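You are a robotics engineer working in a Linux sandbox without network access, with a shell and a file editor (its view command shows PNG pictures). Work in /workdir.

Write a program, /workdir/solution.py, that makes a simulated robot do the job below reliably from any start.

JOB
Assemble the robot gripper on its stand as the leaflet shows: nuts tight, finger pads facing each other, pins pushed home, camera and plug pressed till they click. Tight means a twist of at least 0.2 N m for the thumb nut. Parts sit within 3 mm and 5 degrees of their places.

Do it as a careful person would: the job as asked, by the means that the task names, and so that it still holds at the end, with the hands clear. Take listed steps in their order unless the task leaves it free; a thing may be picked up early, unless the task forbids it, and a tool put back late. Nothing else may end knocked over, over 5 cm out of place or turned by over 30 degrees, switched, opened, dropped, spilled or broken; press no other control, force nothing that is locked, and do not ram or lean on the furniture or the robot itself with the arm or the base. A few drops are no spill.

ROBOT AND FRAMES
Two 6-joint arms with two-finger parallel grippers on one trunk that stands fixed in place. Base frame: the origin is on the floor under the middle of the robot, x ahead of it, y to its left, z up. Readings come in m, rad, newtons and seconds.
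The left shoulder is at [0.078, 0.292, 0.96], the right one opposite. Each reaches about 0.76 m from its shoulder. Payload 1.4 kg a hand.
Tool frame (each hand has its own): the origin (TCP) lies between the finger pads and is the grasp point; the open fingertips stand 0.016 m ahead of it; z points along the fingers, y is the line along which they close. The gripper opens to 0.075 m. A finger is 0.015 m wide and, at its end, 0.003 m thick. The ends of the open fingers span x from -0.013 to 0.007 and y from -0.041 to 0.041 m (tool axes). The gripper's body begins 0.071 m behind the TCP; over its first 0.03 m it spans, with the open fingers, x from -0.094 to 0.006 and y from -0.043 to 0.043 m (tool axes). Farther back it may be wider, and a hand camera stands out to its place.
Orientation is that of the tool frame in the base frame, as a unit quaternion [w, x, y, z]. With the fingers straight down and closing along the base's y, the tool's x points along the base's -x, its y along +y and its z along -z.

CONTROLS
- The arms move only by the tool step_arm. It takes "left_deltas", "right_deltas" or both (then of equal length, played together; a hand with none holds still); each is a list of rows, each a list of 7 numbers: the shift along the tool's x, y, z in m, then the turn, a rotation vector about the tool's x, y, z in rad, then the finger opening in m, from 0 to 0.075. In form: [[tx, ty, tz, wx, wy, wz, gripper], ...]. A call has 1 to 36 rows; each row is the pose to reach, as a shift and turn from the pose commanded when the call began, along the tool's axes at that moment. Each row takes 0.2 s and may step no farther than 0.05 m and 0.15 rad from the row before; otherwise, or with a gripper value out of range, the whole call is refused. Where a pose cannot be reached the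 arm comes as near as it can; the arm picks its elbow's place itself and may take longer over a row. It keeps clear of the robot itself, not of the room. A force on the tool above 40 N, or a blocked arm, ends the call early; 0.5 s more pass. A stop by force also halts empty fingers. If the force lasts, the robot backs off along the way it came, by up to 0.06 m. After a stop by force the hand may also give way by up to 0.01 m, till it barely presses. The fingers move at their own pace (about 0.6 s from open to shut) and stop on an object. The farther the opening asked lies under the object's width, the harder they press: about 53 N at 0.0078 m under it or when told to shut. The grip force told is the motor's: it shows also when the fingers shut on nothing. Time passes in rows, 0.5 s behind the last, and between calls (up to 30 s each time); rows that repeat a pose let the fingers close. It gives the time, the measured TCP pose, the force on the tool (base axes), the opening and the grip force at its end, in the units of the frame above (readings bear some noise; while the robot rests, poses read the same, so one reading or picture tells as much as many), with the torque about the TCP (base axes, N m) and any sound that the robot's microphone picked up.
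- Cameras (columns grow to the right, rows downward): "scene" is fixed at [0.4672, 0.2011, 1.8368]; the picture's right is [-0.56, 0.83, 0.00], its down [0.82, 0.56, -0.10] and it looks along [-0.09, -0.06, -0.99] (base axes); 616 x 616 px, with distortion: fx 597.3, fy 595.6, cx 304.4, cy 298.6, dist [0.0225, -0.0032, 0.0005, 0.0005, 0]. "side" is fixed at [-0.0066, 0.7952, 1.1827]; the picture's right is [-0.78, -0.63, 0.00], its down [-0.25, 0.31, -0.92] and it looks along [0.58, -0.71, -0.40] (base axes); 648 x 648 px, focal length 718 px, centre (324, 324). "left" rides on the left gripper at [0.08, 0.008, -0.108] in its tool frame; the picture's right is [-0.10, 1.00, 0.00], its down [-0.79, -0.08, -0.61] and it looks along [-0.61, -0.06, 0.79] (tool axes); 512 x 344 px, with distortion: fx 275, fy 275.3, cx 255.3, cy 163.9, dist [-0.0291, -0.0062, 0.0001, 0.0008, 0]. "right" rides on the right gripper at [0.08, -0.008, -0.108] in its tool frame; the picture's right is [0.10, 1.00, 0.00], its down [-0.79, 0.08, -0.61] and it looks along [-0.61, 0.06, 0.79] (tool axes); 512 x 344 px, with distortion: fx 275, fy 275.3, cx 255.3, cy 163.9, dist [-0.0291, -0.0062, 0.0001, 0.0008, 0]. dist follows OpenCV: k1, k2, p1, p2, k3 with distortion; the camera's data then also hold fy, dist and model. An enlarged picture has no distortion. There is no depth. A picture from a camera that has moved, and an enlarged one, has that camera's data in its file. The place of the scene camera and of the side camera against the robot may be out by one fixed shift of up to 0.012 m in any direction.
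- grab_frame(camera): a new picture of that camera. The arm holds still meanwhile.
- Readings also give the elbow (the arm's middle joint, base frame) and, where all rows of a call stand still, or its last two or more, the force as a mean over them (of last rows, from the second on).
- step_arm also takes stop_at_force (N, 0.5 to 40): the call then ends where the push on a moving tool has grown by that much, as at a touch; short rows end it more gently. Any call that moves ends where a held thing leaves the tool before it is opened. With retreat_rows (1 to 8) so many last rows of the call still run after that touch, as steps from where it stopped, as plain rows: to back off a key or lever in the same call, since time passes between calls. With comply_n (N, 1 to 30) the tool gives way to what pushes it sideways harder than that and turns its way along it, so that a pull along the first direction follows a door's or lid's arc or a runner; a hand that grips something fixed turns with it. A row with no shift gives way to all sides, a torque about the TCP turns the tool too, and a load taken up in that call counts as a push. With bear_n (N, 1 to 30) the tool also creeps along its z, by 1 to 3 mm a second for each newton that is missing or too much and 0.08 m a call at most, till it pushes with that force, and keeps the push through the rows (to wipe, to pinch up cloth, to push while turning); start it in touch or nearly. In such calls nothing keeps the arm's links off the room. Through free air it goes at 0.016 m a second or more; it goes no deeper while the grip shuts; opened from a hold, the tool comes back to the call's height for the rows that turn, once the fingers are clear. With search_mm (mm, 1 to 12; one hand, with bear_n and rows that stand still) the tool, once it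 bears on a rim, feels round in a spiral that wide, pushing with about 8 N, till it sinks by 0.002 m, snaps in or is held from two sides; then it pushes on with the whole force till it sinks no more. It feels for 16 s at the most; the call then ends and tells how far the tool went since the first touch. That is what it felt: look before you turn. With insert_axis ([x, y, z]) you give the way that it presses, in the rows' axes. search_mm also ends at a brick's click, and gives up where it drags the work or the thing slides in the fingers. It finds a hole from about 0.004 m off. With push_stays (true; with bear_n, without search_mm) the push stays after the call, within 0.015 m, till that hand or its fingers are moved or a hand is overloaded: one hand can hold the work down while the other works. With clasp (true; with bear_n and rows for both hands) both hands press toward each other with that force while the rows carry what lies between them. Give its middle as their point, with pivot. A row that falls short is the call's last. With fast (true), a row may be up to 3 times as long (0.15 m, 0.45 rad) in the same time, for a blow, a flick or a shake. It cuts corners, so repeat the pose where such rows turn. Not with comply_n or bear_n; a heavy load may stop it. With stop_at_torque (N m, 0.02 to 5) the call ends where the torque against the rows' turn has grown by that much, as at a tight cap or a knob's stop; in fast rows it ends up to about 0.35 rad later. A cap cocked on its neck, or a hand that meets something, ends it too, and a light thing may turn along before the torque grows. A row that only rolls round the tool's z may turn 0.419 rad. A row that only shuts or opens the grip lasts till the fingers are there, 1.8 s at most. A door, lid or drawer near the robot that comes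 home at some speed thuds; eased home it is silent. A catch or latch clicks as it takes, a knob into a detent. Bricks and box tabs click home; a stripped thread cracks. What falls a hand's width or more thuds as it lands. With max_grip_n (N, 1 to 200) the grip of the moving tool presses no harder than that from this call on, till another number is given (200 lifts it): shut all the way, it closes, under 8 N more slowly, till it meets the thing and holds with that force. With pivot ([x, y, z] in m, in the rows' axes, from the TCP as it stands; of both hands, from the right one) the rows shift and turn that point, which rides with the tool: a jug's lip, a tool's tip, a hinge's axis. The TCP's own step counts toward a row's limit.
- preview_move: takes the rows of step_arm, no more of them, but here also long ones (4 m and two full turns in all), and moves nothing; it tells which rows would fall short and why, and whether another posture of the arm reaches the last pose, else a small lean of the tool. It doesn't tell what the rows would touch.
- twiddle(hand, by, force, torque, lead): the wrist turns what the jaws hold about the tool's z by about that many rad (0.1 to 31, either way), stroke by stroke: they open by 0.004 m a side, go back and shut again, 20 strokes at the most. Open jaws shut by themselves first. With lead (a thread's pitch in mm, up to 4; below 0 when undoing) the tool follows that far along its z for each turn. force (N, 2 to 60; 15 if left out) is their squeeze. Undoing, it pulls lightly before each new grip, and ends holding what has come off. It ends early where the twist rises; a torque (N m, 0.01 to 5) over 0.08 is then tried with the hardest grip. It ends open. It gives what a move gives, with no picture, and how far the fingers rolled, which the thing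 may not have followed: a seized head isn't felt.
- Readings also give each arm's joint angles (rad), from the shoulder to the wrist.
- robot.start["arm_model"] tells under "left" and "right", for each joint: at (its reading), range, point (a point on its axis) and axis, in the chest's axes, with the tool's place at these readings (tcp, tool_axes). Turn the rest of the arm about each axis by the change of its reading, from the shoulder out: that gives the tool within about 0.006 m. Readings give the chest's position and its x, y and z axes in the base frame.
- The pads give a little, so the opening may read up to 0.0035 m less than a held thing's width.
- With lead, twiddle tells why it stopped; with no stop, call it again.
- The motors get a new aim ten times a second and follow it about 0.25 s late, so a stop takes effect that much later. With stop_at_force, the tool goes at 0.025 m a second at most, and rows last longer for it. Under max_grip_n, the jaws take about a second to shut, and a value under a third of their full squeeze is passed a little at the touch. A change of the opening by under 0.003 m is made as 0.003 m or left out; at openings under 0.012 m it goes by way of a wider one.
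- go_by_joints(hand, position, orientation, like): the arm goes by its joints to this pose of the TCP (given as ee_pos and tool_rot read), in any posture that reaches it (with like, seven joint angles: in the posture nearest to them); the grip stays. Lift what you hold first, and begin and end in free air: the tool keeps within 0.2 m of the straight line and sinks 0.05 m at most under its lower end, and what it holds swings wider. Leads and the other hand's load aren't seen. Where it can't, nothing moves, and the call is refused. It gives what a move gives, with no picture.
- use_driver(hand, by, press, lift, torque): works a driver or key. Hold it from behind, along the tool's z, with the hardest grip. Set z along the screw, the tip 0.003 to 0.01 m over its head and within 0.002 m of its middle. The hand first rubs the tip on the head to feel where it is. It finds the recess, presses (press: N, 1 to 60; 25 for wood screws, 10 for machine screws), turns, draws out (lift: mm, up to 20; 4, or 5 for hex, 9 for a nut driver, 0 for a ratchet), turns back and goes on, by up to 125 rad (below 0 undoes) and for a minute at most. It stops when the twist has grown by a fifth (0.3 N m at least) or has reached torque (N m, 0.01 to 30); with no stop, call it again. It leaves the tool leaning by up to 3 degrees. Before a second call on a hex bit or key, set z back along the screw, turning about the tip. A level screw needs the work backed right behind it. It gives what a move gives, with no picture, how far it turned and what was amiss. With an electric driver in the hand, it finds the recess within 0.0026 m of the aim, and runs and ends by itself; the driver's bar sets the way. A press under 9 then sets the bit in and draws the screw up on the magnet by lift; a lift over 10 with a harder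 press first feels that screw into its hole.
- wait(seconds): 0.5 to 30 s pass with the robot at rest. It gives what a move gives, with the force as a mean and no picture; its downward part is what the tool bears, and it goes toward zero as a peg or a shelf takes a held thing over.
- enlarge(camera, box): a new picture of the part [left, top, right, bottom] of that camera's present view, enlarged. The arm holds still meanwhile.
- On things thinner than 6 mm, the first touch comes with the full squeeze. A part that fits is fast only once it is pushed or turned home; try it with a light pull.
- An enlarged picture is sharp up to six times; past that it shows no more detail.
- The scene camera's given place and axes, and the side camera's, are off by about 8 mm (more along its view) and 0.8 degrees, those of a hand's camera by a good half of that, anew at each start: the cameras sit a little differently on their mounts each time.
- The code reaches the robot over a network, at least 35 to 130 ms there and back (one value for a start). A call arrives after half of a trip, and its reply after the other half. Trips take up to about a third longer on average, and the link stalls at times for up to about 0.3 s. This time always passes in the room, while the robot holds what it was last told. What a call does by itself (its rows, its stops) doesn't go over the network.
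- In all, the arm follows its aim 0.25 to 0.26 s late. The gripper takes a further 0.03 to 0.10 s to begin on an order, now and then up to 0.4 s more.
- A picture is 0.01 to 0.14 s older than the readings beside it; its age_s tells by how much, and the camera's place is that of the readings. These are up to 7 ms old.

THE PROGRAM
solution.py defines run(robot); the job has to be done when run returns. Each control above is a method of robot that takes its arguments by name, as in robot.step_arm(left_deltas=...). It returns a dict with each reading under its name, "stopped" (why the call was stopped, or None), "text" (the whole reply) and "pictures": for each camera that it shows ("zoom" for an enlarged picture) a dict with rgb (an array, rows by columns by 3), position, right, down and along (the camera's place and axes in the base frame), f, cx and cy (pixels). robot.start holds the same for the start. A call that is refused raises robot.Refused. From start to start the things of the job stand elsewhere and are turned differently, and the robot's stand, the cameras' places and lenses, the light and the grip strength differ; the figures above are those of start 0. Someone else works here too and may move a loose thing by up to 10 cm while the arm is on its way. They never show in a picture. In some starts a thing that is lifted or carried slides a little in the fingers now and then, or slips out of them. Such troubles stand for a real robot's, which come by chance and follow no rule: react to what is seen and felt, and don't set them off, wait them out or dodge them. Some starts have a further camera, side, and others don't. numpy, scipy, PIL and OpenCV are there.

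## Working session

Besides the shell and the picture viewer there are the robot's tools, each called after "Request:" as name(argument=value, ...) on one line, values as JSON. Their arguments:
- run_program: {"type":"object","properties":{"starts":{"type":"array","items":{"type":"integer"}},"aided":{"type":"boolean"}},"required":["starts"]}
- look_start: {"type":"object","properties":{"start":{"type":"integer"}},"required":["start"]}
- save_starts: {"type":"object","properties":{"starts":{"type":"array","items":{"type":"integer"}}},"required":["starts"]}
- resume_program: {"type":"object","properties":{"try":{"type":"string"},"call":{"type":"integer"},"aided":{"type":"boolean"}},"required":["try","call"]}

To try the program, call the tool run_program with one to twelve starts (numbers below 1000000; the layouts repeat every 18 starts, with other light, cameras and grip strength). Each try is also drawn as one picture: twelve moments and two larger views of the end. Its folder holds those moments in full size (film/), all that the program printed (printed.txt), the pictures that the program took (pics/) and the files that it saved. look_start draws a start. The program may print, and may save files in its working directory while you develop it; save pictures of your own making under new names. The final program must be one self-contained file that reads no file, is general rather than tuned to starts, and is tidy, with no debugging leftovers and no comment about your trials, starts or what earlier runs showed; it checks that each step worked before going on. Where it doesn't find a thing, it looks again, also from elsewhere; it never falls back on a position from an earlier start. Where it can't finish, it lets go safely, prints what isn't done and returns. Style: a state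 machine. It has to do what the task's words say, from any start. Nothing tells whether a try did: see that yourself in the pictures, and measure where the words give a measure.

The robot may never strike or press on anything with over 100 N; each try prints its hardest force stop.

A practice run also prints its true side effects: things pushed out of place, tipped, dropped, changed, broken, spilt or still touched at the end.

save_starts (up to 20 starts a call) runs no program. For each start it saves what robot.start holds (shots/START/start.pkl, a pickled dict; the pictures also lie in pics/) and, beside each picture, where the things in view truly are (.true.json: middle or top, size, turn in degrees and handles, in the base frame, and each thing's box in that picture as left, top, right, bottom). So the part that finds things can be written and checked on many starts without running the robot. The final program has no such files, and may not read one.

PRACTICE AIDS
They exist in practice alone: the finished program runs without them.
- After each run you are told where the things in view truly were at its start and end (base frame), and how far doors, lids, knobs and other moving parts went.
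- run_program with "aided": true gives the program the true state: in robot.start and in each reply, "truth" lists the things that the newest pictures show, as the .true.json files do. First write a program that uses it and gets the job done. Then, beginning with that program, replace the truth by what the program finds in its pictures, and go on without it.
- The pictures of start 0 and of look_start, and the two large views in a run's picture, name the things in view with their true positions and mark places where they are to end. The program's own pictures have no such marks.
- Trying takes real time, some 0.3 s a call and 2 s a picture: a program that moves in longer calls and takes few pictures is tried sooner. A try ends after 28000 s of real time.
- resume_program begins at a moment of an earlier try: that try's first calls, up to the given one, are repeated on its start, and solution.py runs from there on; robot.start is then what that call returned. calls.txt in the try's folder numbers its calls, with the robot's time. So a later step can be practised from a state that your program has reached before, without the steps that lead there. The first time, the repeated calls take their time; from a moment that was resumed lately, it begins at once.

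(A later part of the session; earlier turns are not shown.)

```bash
cd /workdir; cat src/a_geo.py src/b_kin.py src/c_model.py
```

```text
import functools
import math

import cv2
import numpy as np
from scipy import ndimage
from scipy.spatial import ConvexHull
from scipy.spatial.transform import Rotation

MM = 0.001
DEG = math.pi / 180
EX, EY, EZ = np.eye(3)


# ---------------------------------------------------------------- poses (4 x 4 matrices)

def unit(v):
    v = np.asarray(v, float)
    return v / (np.linalg.norm(v) + 1e-12)


def rot(v):
    return cv2.Rodrigues(np.asarray(v, float).reshape(3, 1))[0]


def rotvec(R):
    return Rotation.from_matrix(R[:3, :3]).as_rotvec()


def angle(R):
    return math.acos(min(1.0, max(-1.0, (R[0, 0] + R[1, 1] + R[2, 2] - 1) / 2)))


def pose(p=(0, 0, 0), R=None):
    T = np.eye(4)
    T[:3, 3] = p
    if R is not None:
        T[:3, :3] = R
    return T


def turned(v, about=(0, 0, 0)):
    """The motion that turns by the rotation vector v about a point."""
    R = rot(v)
    return pose(np.asarray(about, float) - R @ np.asarray(about, float), R)


def inv(T):
    return pose(-T[:3, :3].T @ T[:3, 3], T[:3, :3].T)


def apply(T, X):
    return np.asarray(X, float) @ T[:3, :3].T + T[:3, 3]


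def between(A, B, s):
    """The pose a share s of the way from A to B."""
    return pose(A[:3, 3] + s * (B[:3, 3] - A[:3, 3]), A[:3, :3] @ rot(s * rotvec(A[:3, :3].T @ B[:3, :3])))


def wrap(a):
    return (a + math.pi) % (2 * math.pi) - math.pi


def heading(v):
    return math.atan2(v[1], v[0])


def quat(T):
    x, y, z, w = Rotation.from_matrix(T[:3, :3]).as_quat()
    return [float(w), float(x), float(y), float(z)]


def hand_down(yaw, lean=(0, 0)):
    """Tool axes with the fingers down and the camera trailing the heading `yaw`, then leant by a level rotation vector."""
    return rot([lean[0], lean[1], 0]) @ rot(EZ * yaw) @ np.diag([-1.0, 1.0, -1.0])


# ---------------------------------------------------------------- kinematics

class Kinematics:
    """Closed-form kinematics of one arm, with its sizes taken from the robot's arm model."""

    JOINTS = [0, 1, 3, 4, 5, 6]

    def __init__(self, model, chest):
        P = np.array(model["point"]) + chest
        A = np.array(model["axis"])
        at = np.array(model["at"])
        tool = np.array(model["tool_axes"]).T
        self.range = np.array(model["range"])[self.JOINTS]
        self.foot = P[0]
        self.side = float(np.sign(A[0][2]))
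        self.shoulder = (np.hypot(*(P[1] - P[0])[:2]), P[1][2])
        self.upper = np.linalg.norm(P[3] - P[1])
        self.fore = np.linalg.norm(P[4] - P[3])
        out = np.array([math.cos(self.side * at[0]), math.sin(self.side * at[0]), 0])
        self.crook = at[1] + at[3] - math.atan2((P[4] - P[3]) @ out, (P[4] - P[3])[2])
        wrist = P[5] + A[5] * ((P[6] - P[5]) @ A[5])
        self.link = np.linalg.norm(wrist - P[4])
        self.reach = tool.T @ (np.array(model["tcp"]) + chest - wrist)

    def frames(self, q):
        """Shoulder, elbow, wrist pitch point, wrist centre and tool pose for joint angles."""
        q0, q1, q2, q3, q4, q5 = np.moveaxis(np.asarray(q, float)[..., None], -2, 0)
        c, s = np.cos(self.side * q0), np.sin(self.side * q0)
        out, across = EX * c + EY * s, EY * c - EX * s

        def way(a):
            return out * np.sin(a) + EZ * np.cos(a)

        shoulder = np.array([*self.foot[:2], self.shoulder[1]]) + out * self.shoulder[0]
        elbow = shoulder + self.upper * way(q1)
        pitch = elbow + self.fore * way(q1 + q2 - self.crook)
        link, x = way(q1 + q2 + q3), way(q1 + q2 + q3 + math.pi / 2)
        wrist = pitch + self.link * link
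        z = link * np.sin(q4) + self.side * across * np.cos(q4)
        y = across * np.sin(q4) - self.side * link * np.cos(q4)
        c, s = np.cos(self.side * q5), np.sin(self.side * q5)
        T = np.zeros(z.shape[:-1] + (4, 4))
        T[..., :3, :3] = np.stack([c * x + s * y, c * y - s * x, z], -1)
        T[..., :3, 3], T[..., 3, 3] = wrist + T[..., :3, :3] @ self.reach, 1
        return shoulder, elbow, pitch, wrist, T

    def jacobian(self, q):
        """How the tool moves in its own frame with each joint."""
        T, *others = self.frames(q + 1e-5 * np.eye(7, 6, -1))[-1]
        return np.array([difference(T, other) for other in others]).T * 1e5

    def solve(self, T, offsets=0.0):
        """Joint angles for tool poses, and how far inside its limits the arm stays (rad; below 0: out of reach)."""
        R = T[..., :3, :3]
        wrist = T[..., :3, 3] - R @ self.reach - [*self.foot[:2], self.shoulder[1]]
        az = np.arctan2(wrist[..., 1], wrist[..., 0])
        c, s = np.cos(az), np.sin(az)
        total = np.arctan2(R[..., 0, 2] * c + R[..., 1, 2] * s, R[..., 2, 2]) % (2 * math.pi)
        q4 = np.arccos(np.clip(self.side * (R[..., 1, 2] * c - R[..., 0, 2] * s), -1, 1))
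        r = np.hypot(wrist[..., 0], wrist[..., 1]) - self.shoulder[0] - self.link * np.sin(total)
        h = wrist[..., 2] - self.link * np.cos(total)
        k = (r * r + h * h - self.upper ** 2 - self.fore ** 2) / (2 * self.upper * self.fore)
        bend = np.arccos(np.clip(k, -1, 1))
        q1 = np.arctan2(r, h) - np.arctan2(self.fore * np.sin(bend), self.upper + self.fore * np.cos(bend))
        q2 = bend + self.crook
        x = np.stack([c * np.cos(total), s * np.cos(total), -np.sin(total)], -1)
        q5 = self.side * np.arctan2(-(x * R[..., 1]).sum(-1), (x * R[..., 0]).sum(-1))
        q = np.stack([self.side * az, q1, q2, total - q1 - q2, q4, q5], -1) - offsets
        room = np.minimum(q - self.range[:, 0], self.range[:, 1] - q).min(-1)
        return q, np.minimum(room, np.where(k < 1, bend - 0.2, 0.8 - k))


# ---------------------------------------------------------------- shapes

COLOURS = ["table", "blue", "red", "yellow", "brass", "orange", "white", "black", "metal"]
TABLE, BLUE, RED, YELLOW, BRASS, ORANGE, WHITE, BLACK, METAL = range(9)
OUTLINE, CREASE, MARK = range(3)


class Shape:
    """A thing made of rounded boxes. Sizes are given in mm and kept in m.

    An edge sample is a row of `rows`: core point, tangent, the normals of the two faces that meet there, the
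    radius that rounds it, whether it is a mark, its colour, its solid, and its weights as an outline and as a
    crease. A mark is a line drawn on one face; its second normal points away from the darker side.
    """

    def __init__(self, step=1.0):
        self.step = step
        self.rows = np.zeros((0, 18))
        self.faces = np.zeros((0, 7))
        self.solids, self.boxes = [], []
        self.cloud = np.zeros((0, 3))

    def _edges(self, T, core, tangent, n1, n2, radius, colour, weights, mark=False):
        core = np.atleast_2d(core)
        R = T[:3, :3].T
        parts = [apply(T, core * MM)] + [np.broadcast_to(v, core.shape) @ R for v in (tangent, n1, n2)]
        rest = np.tile([radius * MM, mark, colour, len(self.solids) - 1, *weights], (len(core), 1))
        self.rows = np.vstack([self.rows, np.hstack(parts + [rest])])

    def _ring(self, a, b, corner):
        """Points and outward normals round a rectangle of half sizes a and b with round corners."""
        points, normals = [], []
        for k in range(4):
            n = rot(EZ * k * math.pi / 2) @ EX
            t = np.cross(EZ, n)
            out, half = (a, b - corner) if k % 2 == 0 else (b, a - corner)
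            count = int(2 * half / self.step + 0.13)
            for s in (np.arange(count) + 0.5) / max(count, 1) * 2 - 1:
                points.append(n * out + t * half * s)
                normals.append(n)
            count = max(int(corner * math.pi / 2 / self.step), 3) if corner > 1.9 else 0
            for s in (np.arange(count) + 0.5) / max(count, 1) * math.pi / 2:
                m = n * math.cos(s) + t * math.sin(s)
                points.append(n * (out - corner) + t * half + m * corner)
                normals.append(m)
        return np.array(points), np.array(normals)

    def box(self, size, at, colour, corner=0.0, fillet=0.0, R=None, ends=(1, 1), creases=(0, 0, 0)):
        """A box with its middle at `at`. `corner` rounds it about its z, `fillet` rounds its two ends.

        `ends` weighs the rims of its bottom and top as outlines; `creases` weighs them and its sides as inner edges.
        """
        a, b, c = np.array(size, float) / 2
        T = pose(np.array(at, float) * MM, R)
        corner = max(corner, fillet)
        turns = np.arange(16 if corner > 1.9 else 4) * (math.pi / 8 if corner > 1.9 else math.pi / 2)
        N = np.vstack([np.stack([np.cos(turns), np.sin(turns), 0 * turns], 1), EZ, -EZ])
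        far = np.abs(N) @ [a - corner, b - corner, c] + corner * (N[:, 2] == 0)
        N = N @ T[:3, :3].T
        self.solids.append((N, far * MM + N @ T[:3, 3], T[:3, 3], math.sqrt(a * a + b * b + c * c) * MM))
        self.boxes.append((inv(T), np.array([a - corner, b - corner, c]) * MM, corner * MM))
        P, n = self._ring(a, b, corner)
        for sign, weights in zip((-1, 1), zip(ends, creases)):
            if any(weights):
                self._edges(T, P - n * fillet + EZ * sign * (c - fillet), np.cross(EZ, n), EZ * sign, n, fillet, colour, weights)
        count = max(int(2 * (c - fillet) / self.step + 0.13), 1)
        z = ((np.arange(count) + 0.5) / count * 2 - 1) * (c - fillet)
        for sx, sy in ((1, 1), (1, -1), (-1, 1), (-1, -1)):
            core = np.stack([0 * z + sx * (a - corner), 0 * z + sy * (b - corner), z], 1)
            self._edges(T, core, EZ, EX * sx, EY * sy, corner, colour, (1, creases[2]))
        faces = [np.hstack([P + EZ * h, n]) for h in z[len(z) // 6::max(len(z) // 3, 1)]]
        for sign in (-1, 1):
            faces += [np.hstack([P * s + EZ * sign * c, 0 * P + EZ * sign])[::2] for s in (0.85, 0.6)]
        faces = np.vstack(faces)[::2]
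        faces = np.hstack([apply(T, faces[:, :3] * MM), faces[:, 3:] @ T[:3, :3].T, 0 * faces[:, :1] + colour])
        self.faces = np.vstack([self.faces, faces])
        rim = np.vstack([P[::max(int(4 / self.step), 1)], P[::max(int(4 / self.step), 1)] * 0.5])
        levels = np.linspace(-c, c, int(2 * c / 8) + 2)
        self.cloud = np.vstack([self.cloud] + [apply(T, (rim + EZ * h) * MM) for h in levels])
        return self

    def rod(self, width, low, high, colour, at=(0, 0), fillet=0.0, **more):
        return self.box((width, width, high - low), (*at, (low + high) / 2), colour, width / 2, fillet, **more)

    def mark(self, size, at, colour, corner=0.0, R=None, dark_inside=True):
        """The rim of a hole or a patch on a face of the last solid; the face looks along the mark's z."""
        P, n = self._ring(size[0] / 2, size[1] / 2, corner)
        self._edges(pose(np.array(at, float) * MM, R), P, np.cross(EZ, n), EZ, n if dark_inside else -n, 0, colour,
                    (1, 1), True)
        return self

    def patch(self, size, at, colour, R):
        """A light patch on a face of the last solid."""
        T = pose(np.array(at, float) * MM, R)
        spots = np.stack(np.meshgrid(np.linspace(-0.45, 0.45, 12), np.linspace(-0.4, 0.4, 6), [0]), -1).reshape(-1, 3)
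        under = (np.abs(apply(inv(T), self.faces[:, :3])) < np.array([*size, 2]) * MM / 2).all(1)
        faces = np.hstack([apply(T, spots * [*size, 0] * MM), 0 * spots + R[:, 2], 0 * spots[:, :1] + colour])
        self.faces = np.vstack([self.faces[~under], faces])
        return self.mark(size, at, colour, R=R, dark_inside=False)

    def line(self, a, b, facing, outward):
        """A straight dark outline from a to b that shows from the side `facing`."""
        a, b = np.array(a, float), np.array(b, float)
        count = max(int(np.linalg.norm(b - a) / self.step), 2)
        core = a + (b - a) * np.linspace(0.12, 0.88, count)[:, None]
        self._edges(pose(), core, unit(b - a), unit(facing), unit(outward), 0, BLACK, (1, 1), True)
        return self

    def hole(self, width, at, colour, **more):
        return self.mark((width, width), at, colour, width / 2, **more)

    def distance(self, X):
        """How far points given in its frame lie outside the shape."""
        out = np.full(len(X), np.inf)
        for into, half, corner in self.boxes:
            x, y, z = (np.abs(apply(into, X)) - half).T
            flat = np.hypot(x.clip(0), y.clip(0)) + np.maximum(x, y).clip(None, 0) - corner
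            out = np.minimum(out, np.hypot(flat.clip(0), z.clip(0)) + np.maximum(flat, z).clip(None, 0))
        return out


def hull(points):
    """The convex solid round some points."""
    planes = np.unique(ConvexHull(points).equations.round(6), axis=0)
    middle = points.mean(0)
    return planes[:, :3], -planes[:, 3], middle, np.linalg.norm(points - middle, axis=1).max()


def hidden(points, eye, solids, own=None, margin=-0.25 * MM):
    """Which points lie behind one of the convex solids (normals, offsets, middle, radius) as seen from `eye`."""
    out = np.zeros(len(points), bool)
    ray = eye - points
    length = np.linalg.norm(ray, axis=1) + 1e-9
    for k, (N, far, middle, radius) in enumerate(solids):
        to = middle - points
        miss = (to * to).sum(1) - ((to * ray).sum(1) / length) ** 2
        near = np.flatnonzero((miss < (radius + abs(margin)) ** 2) & ~out & (True if own is None else own != k))
        if len(near):
            gap, rate = far + margin - points[near] @ N.T, ray[near] @ N.T
            s = gap / np.where(np.abs(rate) < 1e-12, 1e-12, rate)
            enter = np.where(rate < 0, s, 0).max(1)
            leave = np.where(rate >= 0, s, 1).min(1)
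            out[near] = enter < leave
    return out


def moved(solids, T):
    R, p = T[:3, :3], T[:3, 3]
    return [(N @ R.T, far + N @ R.T @ p, R @ middle + p, radius) for N, far, middle, radius in solids]


def visible_edges(shape, eye, blockers, skip):
    """The edge samples that show from `eye`, all in the shape's frame: point, tangent, outward way, kind, colour, weight."""
    rows = shape.rows[::skip]
    core, tangent, n1, n2 = rows[:, 0:3], rows[:, 3:6], rows[:, 6:9], rows[:, 9:12]
    radius, mark = rows[:, 12:13], rows[:, 13] > 0
    view = eye - core
    view /= np.linalg.norm(view, axis=1, keepdims=True)
    f1, f2 = (n1 * view).sum(1), (n2 * view).sum(1)
    outline = ~mark & (f1 * f2 <= 0)
    weight = np.where(outline, rows[:, 16], rows[:, 17])
    keep = (weight > 0) & (outline | (mark & (f1 > 0.25)) | (~mark & (f1 > 0.02) & (f2 > 0.02)))
    across = np.cross(tangent, view)
    size = np.linalg.norm(across, axis=1, keepdims=True)
    keep &= size[:, 0] > 0.2
    across *= np.sign((across * np.where(mark[:, None], n2, n1 + n2)).sum(1, keepdims=True)) / (size + 1e-9)
    points = core + radius * np.where(outline[:, None], across, (n1 + n2) * math.sqrt(0.5))
    keep = np.flatnonzero(keep)
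    keep = keep[~hidden(points[keep] + 0.3 * MM * across[keep] * outline[keep, None], eye,
                        shape.solids, rows[keep, 15].astype(int), -0.1 * MM)]
    keep = keep[~hidden(points[keep], eye, blockers, None, 0.0)]
    kind = np.where(outline, OUTLINE, np.where(mark, MARK, CREASE))
    return points[keep], tangent[keep], across[keep], kind[keep], rows[keep, 14].astype(int), weight[keep]


def in_the_way(solids, middle, radius):
    """Those solids that may hide a ball from an eye at the origin."""
    far = np.linalg.norm(middle)
    return [solid for solid in solids if (along := solid[2] @ middle / far) < far + radius + solid[3]
            and np.linalg.norm(solid[2] - along * middle / far) < solid[3] + 1.2 * radius * max(along + solid[3], 0) / far]
```

```bash
cd /workdir; cat src/d_pic.py src/e_parts.py src/f_belief.py
```

```text
# ---------------------------------------------------------------- pictures

BORDER = 30


def ramp(x, low, high):
    return np.clip((x - low) / (high - low), 0, 1)


def tints(rgb):
    """How green, how warm and how light each colour value is."""
    logs = np.log(rgb + 6)
    return logs[..., 1] - (logs[..., 0] + logs[..., 2]) / 2, logs[..., 0] - logs[..., 2], rgb.mean(-1)


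def colour_shares(rgb, table):
    """How much each colour value looks like each of COLOURS, given the tints of the bench top."""
    green, warm, light = tints(rgb)
    fade = light / (light + 6)
    green, warm = green - (table[0] - 0.1) * fade, warm - (table[1] + 0.06) * fade
    hue = green / warm.clip(0.1)
    top = ramp(green, 0.035, 0.06) * ramp(green, 0.4, 0.25) * ramp(light, 12, 25)
    top = top * ramp(warm - green, 0.04, -0.04) * ramp(warm, -0.45, -0.3)
    gold = ramp(warm, 0.12, 0.35) * ramp(hue, 0.12, 0.22)
    red = ramp(warm, 0.25, 0.5) * ramp(hue, -0.12, -0.28)
    orange = ramp(warm, 0.45, 0.75) * ramp(hue, 0.24, 0.14) * ramp(hue, -0.26, -0.14)
    plain = (1 - top) * ramp(np.abs(warm), 0.5, 0.3)
    return np.stack([top, ramp(-warm, 0.35, 0.6), red, gold, np.maximum(gold, 0.6 * ramp(light, 215, 240)), orange,
                     plain * ramp(light / table[2], 0.4, 0.8), plain * ramp(light / table[2], 1.05, 0.7),
                     np.maximum(plain, 0.5 * top)])


class Picture:
    """A picture without distortion. Pixel (0, 0) is the middle of the first pixel."""

    def __init__(self, shot):
        rgb = np.ascontiguousarray(shot["rgb"])
        self.f, self.centre = float(shot["f"]), np.array([shot["cx"], shot["cy"]], float) - 0.5
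        self.size = np.array(rgb.shape[1::-1])
        if any(shot.get("dist", ())):
            given = np.array([[self.f, 0, self.centre[0]], [0, shot["fy"], self.centre[1]], [0, 0, 1]])
            wanted = np.array([[self.f, 0, self.centre[0]], [0, self.f, self.centre[1]], [0, 0, 1]])
            maps = cv2.initUndistortRectifyMap(given, np.array(shot["dist"], float), None, wanted,
                                               tuple(int(n) for n in self.size), cv2.CV_32FC1)
            rgb = cv2.remap(rgb, *maps, cv2.INTER_CUBIC, borderMode=cv2.BORDER_REPLICATE)
        U, _, V = np.linalg.svd(np.array([shot["right"], shot["down"], shot["along"]]).T)
        self.told = pose(shot["position"], U @ V)
        self.raw = rgb
        self.rgb = cv2.GaussianBlur(rgb.astype(np.float32), (0, 0), 0.6)
        self.table = [0.11, -0.03, 155.0]
        self._maps = {}

    def read_table(self, spots):
        """Take the bench top's tints from pixels of which most show it; tells whether there were enough."""
        spots = spots[self.inside(spots, 2)]
        if len(spots) < 60:
            return False
        green, warm, light = tints(self.sample(spots[:, None], cv2.blur(self.rgb, (5, 5)))[:, 0])
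        likely = (light > 50) & (green > 0.02) & (green < 0.3) & (np.abs(warm) < 0.45)
        if likely.sum() < max(50, 0.3 * len(spots)):
            return False
        likely &= green > np.percentile(green[likely], 70) - 0.04
        self.table = [float(np.median(tint[likely])) for tint in (green, warm, light)]
        return True

    def pixels(self, X):
        """Where points given in the camera's frame show."""
        return X[..., :2] / np.maximum(X[..., 2:], 1e-3) * self.f + self.centre

    def ray(self, uv):
        uv = (np.asarray(uv, float) - self.centre) / self.f
        return np.concatenate([uv, np.ones_like(uv[..., :1])], -1)

    def inside(self, uv, margin=0):
        return ((uv >= margin) & (uv <= self.size - 1 - margin)).all(-1)

    def sample(self, uv, image=None):
        flat = uv.reshape(len(uv), -1, 2).astype(np.float32)
        image = self.rgb if image is None else image
        out = cv2.remap(image, flat, None, cv2.INTER_LINEAR, borderMode=cv2.BORDER_REPLICATE)
        return out.reshape(uv.shape[:-1] + image.shape[2:])

    def maps(self, shrink):
        """At 1 / shrink of the size, with a border: a map for each colour, then for edges in six directions."""
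        if shrink not in self._maps:
            small = cv2.resize(self.rgb, None, fx=1 / shrink, fy=1 / shrink, interpolation=cv2.INTER_AREA)
            logs = np.log(small + 15)
            light = logs.mean(2, keepdims=True)
            both = np.concatenate([light, 1.5 * (logs - light)], 2)
            gx, gy = cv2.Sobel(both, cv2.CV_32F, 1, 0) / 4, cv2.Sobel(both, cv2.CV_32F, 0, 1) / 4
            xx, xy, yy = (gx * gx).sum(2), (gx * gy).sum(2), (gy * gy).sum(2)
            strength = (xx + yy) / (xx + yy + 0.15 ** 2) / (xx + yy + 1e-9)
            edges = [cv2.GaussianBlur(strength * ((xx - yy) * math.cos(2 * a) + 2 * xy * math.sin(2 * a)), (0, 0), 0.7)
                     for a in np.arange(6) * math.pi / 6]
            maps = np.concatenate([colour_shares(small, self.table), edges]).astype(np.float32)
            self._maps[shrink] = np.pad(maps, ((0, 0), (BORDER, BORDER), (BORDER, BORDER)))
        return self._maps[shrink]


class Sight:
    """One shape as one picture should show it, for its pose M in the camera's frame."""

    def __init__(self, picture, shape, M, blockers=(), spacing=3.0):
        self.picture, self.shape = picture, shape
        self.eye = inv(M)[:3, 3]
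        self.blockers = moved(blockers, inv(M))
        self.scale = picture.f / max(apply(M, shape.rows[::20, :3].mean(0))[2], 0.05)
        skip = max(int(spacing / (shape.step * MM * self.scale)), 1)
        X, tangent, across, kind, colour, weight = visible_edges(shape, self.eye, self.blockers, skip)
        C = apply(M, X)
        keep = (C[:, 2] > 0.02) & picture.inside(picture.pixels(C), 3)
        self.framed = keep.mean() if len(keep) else 0.0
        self.X, self.kind, self.colour, self.weight = X[keep], kind[keep], colour[keep], weight[keep]
        self.tangent, self.across = tangent[keep], across[keep]
        self.length = skip * shape.step * MM
        self.found = None

    def project(self, M):
        """Pixels of the edge samples, and the edges' outward normals in the picture."""
        C = apply(M, self.X)
        uv = self.picture.pixels(C)
        along = self.picture.pixels(C + 1e-4 * self.tangent @ M[:3, :3].T) - uv
        out = self.picture.pixels(C + 1e-4 * self.across @ M[:3, :3].T) - uv
        n = along[:, ::-1] * [1, -1]
        n *= np.sign((n * out).sum(1, keepdims=True)) / (np.linalg.norm(n, axis=1, keepdims=True) + 1e-12)
        return uv, n

    def paint(self, M):
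        """Pixels on the faces that show, and the colours that they should have."""
        faces = self.shape.faces
        view = self.eye - faces[:, :3]
        faces = faces[(faces[:, 3:6] * view).sum(1) > 0.2 * np.linalg.norm(view, axis=1)]
        faces = faces[::max(len(faces) // 150, 1)]
        faces = faces[~hidden(faces[:, :3] + faces[:, 3:6] * 0.4 * MM, self.eye, self.shape.solids + self.blockers)]
        spots = self.picture.pixels(apply(M, faces[:, :3]))
        shown = self.picture.inside(spots)
        return spots[shown], faces[shown, 6].astype(int)

    def likeness(self, M):
        """How well the colours fit, each colour that shows counting about alike."""
        spots, tint = self.paint(M)
        if not len(spots):
            return 0.0
        share = colour_shares(self.picture.sample(spots[:, None])[:, 0], self.picture.table)[tint, np.arange(len(tint))]
        weight = 1 / np.sqrt(np.bincount(tint)[tint] + 4) * np.where(tint == METAL, 0.5, 1)
        return float(share @ weight / weight.sum())

    def motion(self, M):
        """For each sample: how its two pixel numbers change with a small shift and turn of the shape."""
        C = apply(M, self.X)
        rows = np.concatenate([np.broadcast_to(np.eye(2), (len(C), 2, 2)), -C[:, :2, None] / C[:, 2:, None]], 2)
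        push = rows * self.picture.f / C[:, 2:, None] @ M[:3, :3]
        return np.concatenate([push, np.cross(self.X[:, None], push)], 2)

    def probes(self, M, shrink):
        """Places, map numbers and weights whose weighted sum of map values tells how well the shape fits."""
        uv, n = self.project(M)
        way = np.round(np.arctan2(n[:, 1], n[:, 0]) / (math.pi / 6)).astype(int) % 6
        spots, tint = self.paint(M)
        rim = (self.kind == OUTLINE) & (self.colour != METAL)
        return (np.vstack([uv, spots, uv[rim] + n[rim] * 2.0 * shrink]),
                np.concatenate([way + len(COLOURS), tint, self.colour[rim]]),
                np.concatenate([1.5 * self.weight / max(self.weight.sum(), 1), np.full(len(spots), 0.6 / max(len(spots), 1)),
                                np.full(rim.sum(), -0.4 / max(len(uv), 1))]))

    def look(self, M, reach):
        """Look for picture edges up to `reach` pixels to both sides of each sample."""
        uv, n = self.project(M)
        if not len(uv):
            self.found = uv, n, np.zeros((0, 1)), np.zeros((0, 1))
            return
        steps = np.arange(-int(reach) - 4, int(reach) + 5)
        line = uv[:, None] + steps[:, None] * n[:, None]
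        side = n[:, None, ::-1] * [1, -1]
        profile = sum(self.picture.sample(line + k * side) for k in (-1.5, 0, 1.5)) / 3
        change = profile[:, 2:] - profile[:, :-2]
        mean = cv2.blur(profile, (9, 1))[:, 1:-1] + 15
        tone = mean / np.linalg.norm(mean, axis=2, keepdims=True)
        lighter = (change * tone).sum(2)
        tinted = (change * change).sum(2) - lighter ** 2
        power = np.sqrt(lighter ** 2 + 4 * tinted.clip(0)) / np.linalg.norm(mean, axis=2)
        before, here, after = power[:, 2:-4], power[:, 3:-3], power[:, 4:-2]
        offset = steps[4:-4] + 0.5 * (before - after) / np.minimum(before - 2 * here + after, -1e-6)
        merit = here ** 2 / (here ** 2 + 0.07 ** 2) * (1 + 0.5 * here.clip(0, 0.6)) / 1.3
        shares = colour_shares(profile, self.picture.table)
        share = shares[self.colour, np.arange(len(uv))]
        inner, outer = share[:, 2:-6], share[:, 6:-2]
        outline, mark = (self.kind == OUTLINE)[:, None], (self.kind == MARK)[:, None]
        leaves_table = (shares[TABLE, :, 7:-1] - shares[TABLE, :, 1:-7]).clip(0) * outline * ramp(here, 0.015, 0.04)
        merit = (merit + 0.75 * (1 - merit) * leaves_table) * ((here > before) & (here >= after))
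        vivid = ((self.colour > TABLE) & (self.colour < WHITE))[:, None]
        plain = ((self.colour == WHITE) | (self.colour == BLACK))[:, None]
        merit = merit * np.where(outline & vivid, (0.15 + 0.85 * inner) * (1 - 0.6 * outer), 1)
        merit = merit * np.where(outline & plain, (0.4 + 0.6 * inner) * (1 - 0.4 * outer), 1)
        merit = merit * np.where(mark & (lighter[:, 3:-3] < 0), 0.3, 1) * self.picture.inside(line[:, 4:-4], 2)
        best = np.argsort(-merit, 1)[:, :4]
        self.found = uv, n, np.take_along_axis(offset, best, 1).clip(-99, 99), np.take_along_axis(merit, best, 1)

    def misses(self, M, width):
        """For each sample: how far the likeliest picture edge lies from it (pixels), and its weight."""
        uv, n, offset, merit = self.found
        miss = offset - ((self.picture.pixels(apply(M, self.X)) - uv) * n).sum(1, keepdims=True)
        weight = merit / (1 + (miss / width) ** 2) ** 2
        pick = weight.argmax(1)[:, None]
        return np.take_along_axis(miss, pick, 1)[:, 0], np.take_along_axis(weight, pick, 1)[:, 0]

    def support(self, M, width):
        """The share of the edges that the picture bears out."""
        return float(self.misses(M, width)[1] @ self.weight / max(self.weight.sum(), 1)) if len(self.X) else 0.0

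    def equations(self, M, width):
        """Normal equations for a small shift and turn of the shape in its own frame."""
        if len(self.X) < 4:
            return np.zeros((6, 6)), np.zeros(6)
        miss, weight = self.misses(M, width)
        J = (self.found[1][:, :, None] * self.motion(M)).sum(1)
        noise = (0.15 * MM * self.scale) ** 2 + 0.3 ** 2 + (0.25 * width) ** 2
        weight = weight * self.weight / noise * min(self.length / (6 * MM), 1)
        return (J * weight[:, None]).T @ J, J.T @ (weight * miss)


def nudge(T, d):
    """The pose T shifted and turned by the six numbers d in its own frame."""
    return T @ pose(d[:3], rot(d[3:6]))


def adjoint(T):
    """Carries a small motion given in the frame T over to T's parent frame."""
    R, (x, y, z) = T[:3, :3], T[:3, 3]
    A = np.zeros((6, 6))
    A[:3, :3] = A[3:, 3:] = R
    A[:3, 3:] = np.array([[0, -z, y], [z, 0, -x], [-y, x, 0]]) @ R
    return A


def shift_scores(picture, probes, reach, shrink):
    """The score of a set of probes for each shift of the picture within `reach` steps of `shrink` pixels."""
    maps = picture.maps(shrink)
    uv, layer, weight = probes
    at = np.round((uv + 0.5) / shrink - 0.5).astype(int) + BORDER - reach
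    good = (at >= 0).all(1) & (at[:, 0] < maps.shape[2] - 2 * reach) & (at[:, 1] < maps.shape[1] - 2 * reach)
    windows = np.lib.stride_tricks.sliding_window_view(maps, (2 * reach + 1,) * 2, (1, 2))
    return np.tensordot(weight[good].astype(np.float32), windows[layer[good], at[good, 1], at[good, 0]], 1)


# ---------------------------------------------------------------- the parts

BENCH = 0.72
FRONT = rot(EX * math.pi / 2)


class Kind:
    """One kind of part: its shape, the axes that can point up at rest, and where it can be gripped.

    `spin` tells how many turns about its z leave it looking the same (0: it is round). A grip is the closing
    axis, the width there (mm), the middle of the grip (mm) and how much less it is liked.
    """

    def __init__(self, name, shape, colour, count, spin, rests, rare_rests=(), grips=(), set_downs=()):
        self.name, self.shape, self.colour, self.count, self.spin = name, shape, colour, count, spin
        self.rests, self.rare_rests, self.grips = list(rests), list(rare_rests), list(grips)
        self.set_downs, self.grasps = list(set_downs or rests), None
        low, high = shape.cloud.min(0), shape.cloud.max(0)
        self.middle, self.size = (low + high) / 2, high - low
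        self.radius = np.linalg.norm(self.size) / 2

    def resting(self, up, yaw, spot):
        """The pose on the bench with the axis `up` upward and the middle over `spot`."""
        tip = np.cross(up, EZ)
        R = rot(EZ * yaw) @ rot(unit(tip) * math.acos(up[2]) if tip.any() else EX * math.acos(up[2]))
        middle = R @ self.middle
        return pose([spot[0] - middle[0], spot[1] - middle[1], BENCH - (self.shape.cloud @ R[2]).min()], R)

    def twins(self):
        """The turns about its z that change nothing."""
        count = self.spin or 24
        return [turned(EZ * 2 * math.pi * k / count) for k in range(count)]


PLATE = dict(ends=(0.3, 1), creases=(0, 1, 0))


def stand_shape():
    shape = Shape(1.5).box((110, 80, 6), (0, 0, 3), BLACK, fillet=0.8, ends=(0.5, 1))
    for x, y in ((1, 1), (1, -1), (-1, 1), (-1, -1)):
        shape.hole(7.5, (46.2 * x, 31 * y, 6.2), METAL, dark_inside=False)
    shape.rod(57.5, 6, 25, BLACK, ends=(0, 0.5))
    shape.box((140, 43.8, 9.8), (0, 0, 36.9), METAL, fillet=0.6, ends=(0.6, 1), creases=(0, 0.6, 0))
    for x in (-57, 57):
        shape.rod(5.8, 41.8, 83.7, METAL, at=(x, 0), fillet=1.2, ends=(0, 1))
    return shape


def spacer_shape():
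    shape = Shape(1.5).box((140, 44, 12), (0, 0, 6), WHITE, 6.4, 0.4, **PLATE)
    return shape.hole(6, (-57, 0, 11.2), WHITE).hole(6, (57, 0, 11.2), WHITE)


def bracket_shape():
    shape = Shape(1.5).box((140, 44, 10), (0, 0, 5), BLUE, 6.4, 0.6, ends=(0.6, 1), creases=(0, 0.4, 0))
    shape.hole(7.6, (-57, 0, 10), BLUE).hole(7.6, (57, 0, 10), BLUE)
    shape.box((51.4, 54.7, 10), (0, -48.35, 5), BLUE, ends=(0.6, 1), creases=(0, 0.4, 0))
    return shape.mark((26, 16), (0, -56, 10), BLUE)


def body_shape():
    shape = Shape(1.5).box((140, 44, 7.7), (0, 0, 3.85), BLACK, 6.2, 0.6)
    shape.hole(7.4, (-57, 0, 7.7), BLACK).hole(7.4, (57, 0, 7.7), BLACK)
    shape.box((57.6, 44, 42), (0, 0, 25), BLACK, fillet=3.8, ends=(0, 1))
    shape.patch((44.6, 20.7), (0, -22.1, 26.6), WHITE, FRONT)
    for x in (-17, 17):
        shape.box((20.1, 29.9, 20), (x, 0, 56), METAL, fillet=0.3, creases=(0, 0.4, 0.3))
        shape.mark((10.4, 14.6), (x, 0, 66), METAL).hole(4.8, (x, -15, 57.1), METAL, R=FRONT)
    return shape


def nut_shape():
    shape = Shape().rod(19.6, 0, 5, BRASS, ends=(0.5, 0))
    return shape.rod(25.5, 5, 26, BRASS, creases=(0.3, 0.6, 0)).hole(6, (0, 0, 26), BRASS)


def finger_shape():
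    shape = Shape().box((10.1, 13.9, 19.8), (0, 0, 9.9), METAL, fillet=0.6, ends=(1, 0), creases=(0.2, 0, 0.2))
    shape.hole(5.8, (0, -7, 10), METAL, R=FRONT).hole(5.8, (0, 7, 10), METAL, R=FRONT.T)
    shape.box((13.8, 18.1, 48.2), (0, 0, 43.9), METAL, fillet=1.2, creases=(0.1, 0.5, 0.2))
    return shape.box((4, 16.7, 27), (7.9, 0, 53.5), BLUE, fillet=0.8)


def pin_shape():
    return Shape().box((15, 15, 22), (0, 0, 41), RED, fillet=2.5).rod(4.9, 0, 30, METAL, fillet=0.8, ends=(1, 0))


def camera_shape():
    shape = Shape().box((24.2, 14.6, 8), (0, 0, -4), BLACK, fillet=1.0, ends=(1, 0))
    shape.box((52, 32, 28), (0, 0, 14), YELLOW, fillet=3.3).hole(11, (14, 0, 28), YELLOW)
    return shape.rod(19.6, 28, 31.7, BLACK, at=(-11, 0), fillet=0.6)


def plug_shape():
    shape = Shape().rod(9.9, 0, 9, METAL, fillet=0.8, ends=(1, 0)).rod(15, 9, 19, METAL, fillet=0.3)
    return shape.rod(13.8, 19, 33, ORANGE, fillet=3.4, ends=(0, 1))


def tray_shape():
    shape = Shape(1.5).box((170, 44, 12), (0, 0, 6), WHITE, 4, 0.6, **PLATE).mark((26, 16), (36, 0, 12), WHITE)
    return shape.mark((11.5, 15.5), (-66, 0, 12), WHITE).mark((11.5, 15.5), (-22, 0, 12), WHITE)


def holder_shape():
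    return Shape().box((28, 28, 10), (0, 0, 5), WHITE, 4, 0.6, **PLATE).hole(11.5, (0, 0, 10), WHITE)


STAND = Kind("stand", stand_shape(), METAL, 1, 2, [EZ])
TRAY = Kind("tray", tray_shape(), WHITE, 1, 1, [EZ])
HOLDER = Kind("holder", holder_shape(), WHITE, 1, 4, [EZ])
SPACER = Kind("spacer plate", spacer_shape(), WHITE, 1, 2, [EZ], [EY], [(EY, 44, (0, 0, 6), 0), (EY, 44, (25, 0, 6), 0.5)])
BRACKET = Kind("camera bracket", bracket_shape(), BLUE, 1, 1, [EZ], [],
               [(EY, 44, (40, 0, 5), 0), (EY, 44, (-40, 0, 5), 0), (EX, 52, (0, -38, 5), 0.5)])
BODY = Kind("gripper body", body_shape(), BLACK, 1, 1, [EZ], [EY, -EY],
            [(EY, 44, (0, 0, 34), 0), (EX, 58, (0, 0, 34), 0.2)])
NUT = Kind("thumb nut", nut_shape(), BRASS, 2, 0, [EZ], [-EZ, EY], [(EX, 26, (0, 0, 16), 0)])
FINGER = Kind("padded finger", finger_shape(), BLUE, 2, 1, [EZ, EY, -EY, EX], [-EZ, -EX],
              [(EY, 18, (0, 0, 56), 0), (EX, 17, (1.5, 0, 57), 0.2)], [EZ, EY, -EY])
PIN = Kind("lock pin", pin_shape(), RED, 2, 4, [EY], [-EZ], [(EX, 15, (0, 0, 43), 0)])
CAMERA = Kind("wrist camera", camera_shape(), YELLOW, 1, 1, [EY, -EY], [EZ, EX, -EX],
              [(EX, 52, (0, 0, 14), 0), (EY, 32, (0, 0, 15), 0)], [EY, -EY, EZ])
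PLUG = Kind("link plug", plug_shape(), ORANGE, 1, 0, [EY], [EZ, -EZ], [(EX, 14.5, (0, 0, 22), 0)])
LOOKALIKES = [[BRACKET], [BODY], [TRAY, SPACER], [CAMERA], [PIN], [HOLDER, NUT], [PLUG], [FINGER]]


# ---------------------------------------------------------------- what is believed to be where

def spread(shift, turn):
    """A covariance from deviations in mm and degrees, one number or three each."""
    return np.diag(np.concatenate([np.ones(3) * shift * MM, np.ones(3) * turn * DEG]) ** 2)


def difference(A, B):
    """The six numbers that nudge the pose A to B."""
    D = inv(A) @ B
    return np.concatenate([D[:3, 3], rotvec(D)])


def apart(A, B):
    """How far two poses differ, a turn counting as the way that it makes at 50 mm."""
    return np.linalg.norm(difference(A, B) * [1, 1, 1, 0.05, 0.05, 0.05])


class Frame:
    """A pose in a parent frame whose error is a part of the belief."""

    def __init__(self, belief, parent, local, covariance):
        self.belief, self.parent, self.local = belief, parent, local
        self.at = belief.add(self, covariance)

    def correct(self, d):
        self.local = nudge(self.local, d)

    def slope(self):
        return np.eye(6)

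    @property
    def T(self):
        return self.parent.T @ self.local if self.parent else self.local

    def jacobian(self):
        """How this frame moves in itself with each error of the belief."""
        J = adjoint(inv(self.local)) @ self.parent.jacobian() if self.parent else np.zeros((6, len(self.belief.P)))
        J[:, self.at] += self.slope()
        return J

    def seen_from(self, other):
        """The pose in another frame (None: the room), and its Jacobian."""
        if other is None:
            return self.T, self.jacobian()
        M = inv(other.T) @ self.T
        return M, self.jacobian() - adjoint(inv(M)) @ other.jacobian()

    def doubt(self, other=None):
        J = self.seen_from(other)[1]
        return J @ self.belief.P @ J.T

    def attach(self, parent):
        """Ride with another parent from now on."""
        self.local, J = self.seen_from(parent)
        self.parent = parent
        P = self.belief.P
        P[self.at] = J @ P
        P[:, self.at] = P @ J.T

    def reset(self, parent, local, covariance):
        self.parent, self.local = parent, local
        self.belief.P[self.at] = self.belief.P[:, self.at] = 0
        self.loosen(covariance)

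    def loosen(self, covariance):
        self.belief.P[self.at, self.at] += covariance

    def shift_by(self, D):
        """Move by D in its own frame, taking the doubt along."""
        A, P = adjoint(inv(D)), self.belief.P
        self.local = self.local @ D
        P[self.at] = A @ P[self.at]
        P[:, self.at] = P[:, self.at] @ A.T

    def fade(self, share, covariance):
        """Keep only a share of what was learnt about an error that comes and goes."""
        self.local = between(pose(), self.local, share)
        self.belief.P[self.at] *= share
        self.belief.P[:, self.at] *= share
        self.loosen((1 - share ** 2) * covariance)


class Joints(Frame):
    """The tool as the joints really put it: their readings err by offsets, scales, sag and backlash."""

    DEVIATION = np.concatenate([np.array([0.5, 1.8, 1.8, 3, 3, 3]) * DEG, [0.015] * 6, [0.05, 0.05, 0.05, 0.15, 0.001]])
    USUAL = np.array([0, 0.8, 1.2, 1.0, math.pi / 2, 0])

    def __init__(self, belief, parent, kinematics):
        super().__init__(belief, parent, pose(), np.diag(self.DEVIATION ** 2))
        self.kinematics = kinematics
        self.errors = np.zeros(len(self.DEVIATION))
        self.errors[-1] = 0.002
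        self.q, self.lag, self._slope = None, 0.0, None

    def terms(self, q, lag):
        _, elbow, pitch, wrist, T = self.kinematics.frames(q)
        out = unit((pitch - self.kinematics.foot) * [1, 1, 0])
        elbow, pitch, hand = (np.array([elbow, pitch, (wrist + T[:3, 3]) / 2]) - self.kinematics.foot) @ out
        A = np.zeros((6, len(self.errors)))
        A[:, :6], A[:, 6:12] = np.eye(6), np.diag(q - self.USUAL)
        A[1, 12], A[1, 13], A[2, 14], A[3, 15] = pitch - 0.4, elbow - 0.15, pitch - elbow - 0.22, hand - pitch
        A[0, 16] = -lag
        return A

    def lag_at(self, q):
        """Which side of its backlash the first joint is on after going straight to q."""
        return float(np.clip(self.lag + (q[0] - self.q[0]) / 0.003, -1, 1)) if self.q is not None else 0.0

    def pass_by(self, q):
        self.lag, self.q = self.lag_at(q), q

    def read(self, q):
        self.pass_by(q)
        self.correct(0)

    def correct(self, d):
        self.errors = self.errors + d
        self.local = self.kinematics.frames(self.q + self.terms(self.q, self.lag) @ self.errors)[-1]
        self._slope = None

    def slope(self):
        if self._slope is None:
            A = self.terms(self.q, self.lag)
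            self._slope = self.kinematics.jacobian(self.q + A @ self.errors) @ A
        return self._slope


class Belief:
    """One Kalman filter over the errors of the cameras, the arms and the things."""

    def __init__(self):
        self.P = np.zeros((0, 0))
        self.frames = []

    def add(self, frame, covariance):
        at = slice(len(self.P), len(self.P) + len(covariance))
        self.P = np.pad(self.P, (0, len(covariance)))
        self.P[at, at] = covariance
        self.frames.append(frame)
        return at

    def learn(self, frame, viewer, M, H, g):
        """Take in a fit of `frame` as seen from `viewer`: the normal equations H, g at the pose M."""
        total = np.zeros(len(self.P))
        for _ in range(3):
            now, J = frame.seen_from(viewer)
            gain = self.P @ J.T @ np.linalg.inv(np.eye(6) + H @ J @ self.P @ J.T)
            step = gain @ (g - H @ (difference(M, now) - J @ total)) - total
            total += step
            for other in self.frames:
                other.correct(step[other.at])
            if np.abs(step).max() < 0.002:
                break
        self.P -= gain @ H @ J @ self.P
        self.P = (self.P + self.P.T) / 2
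```

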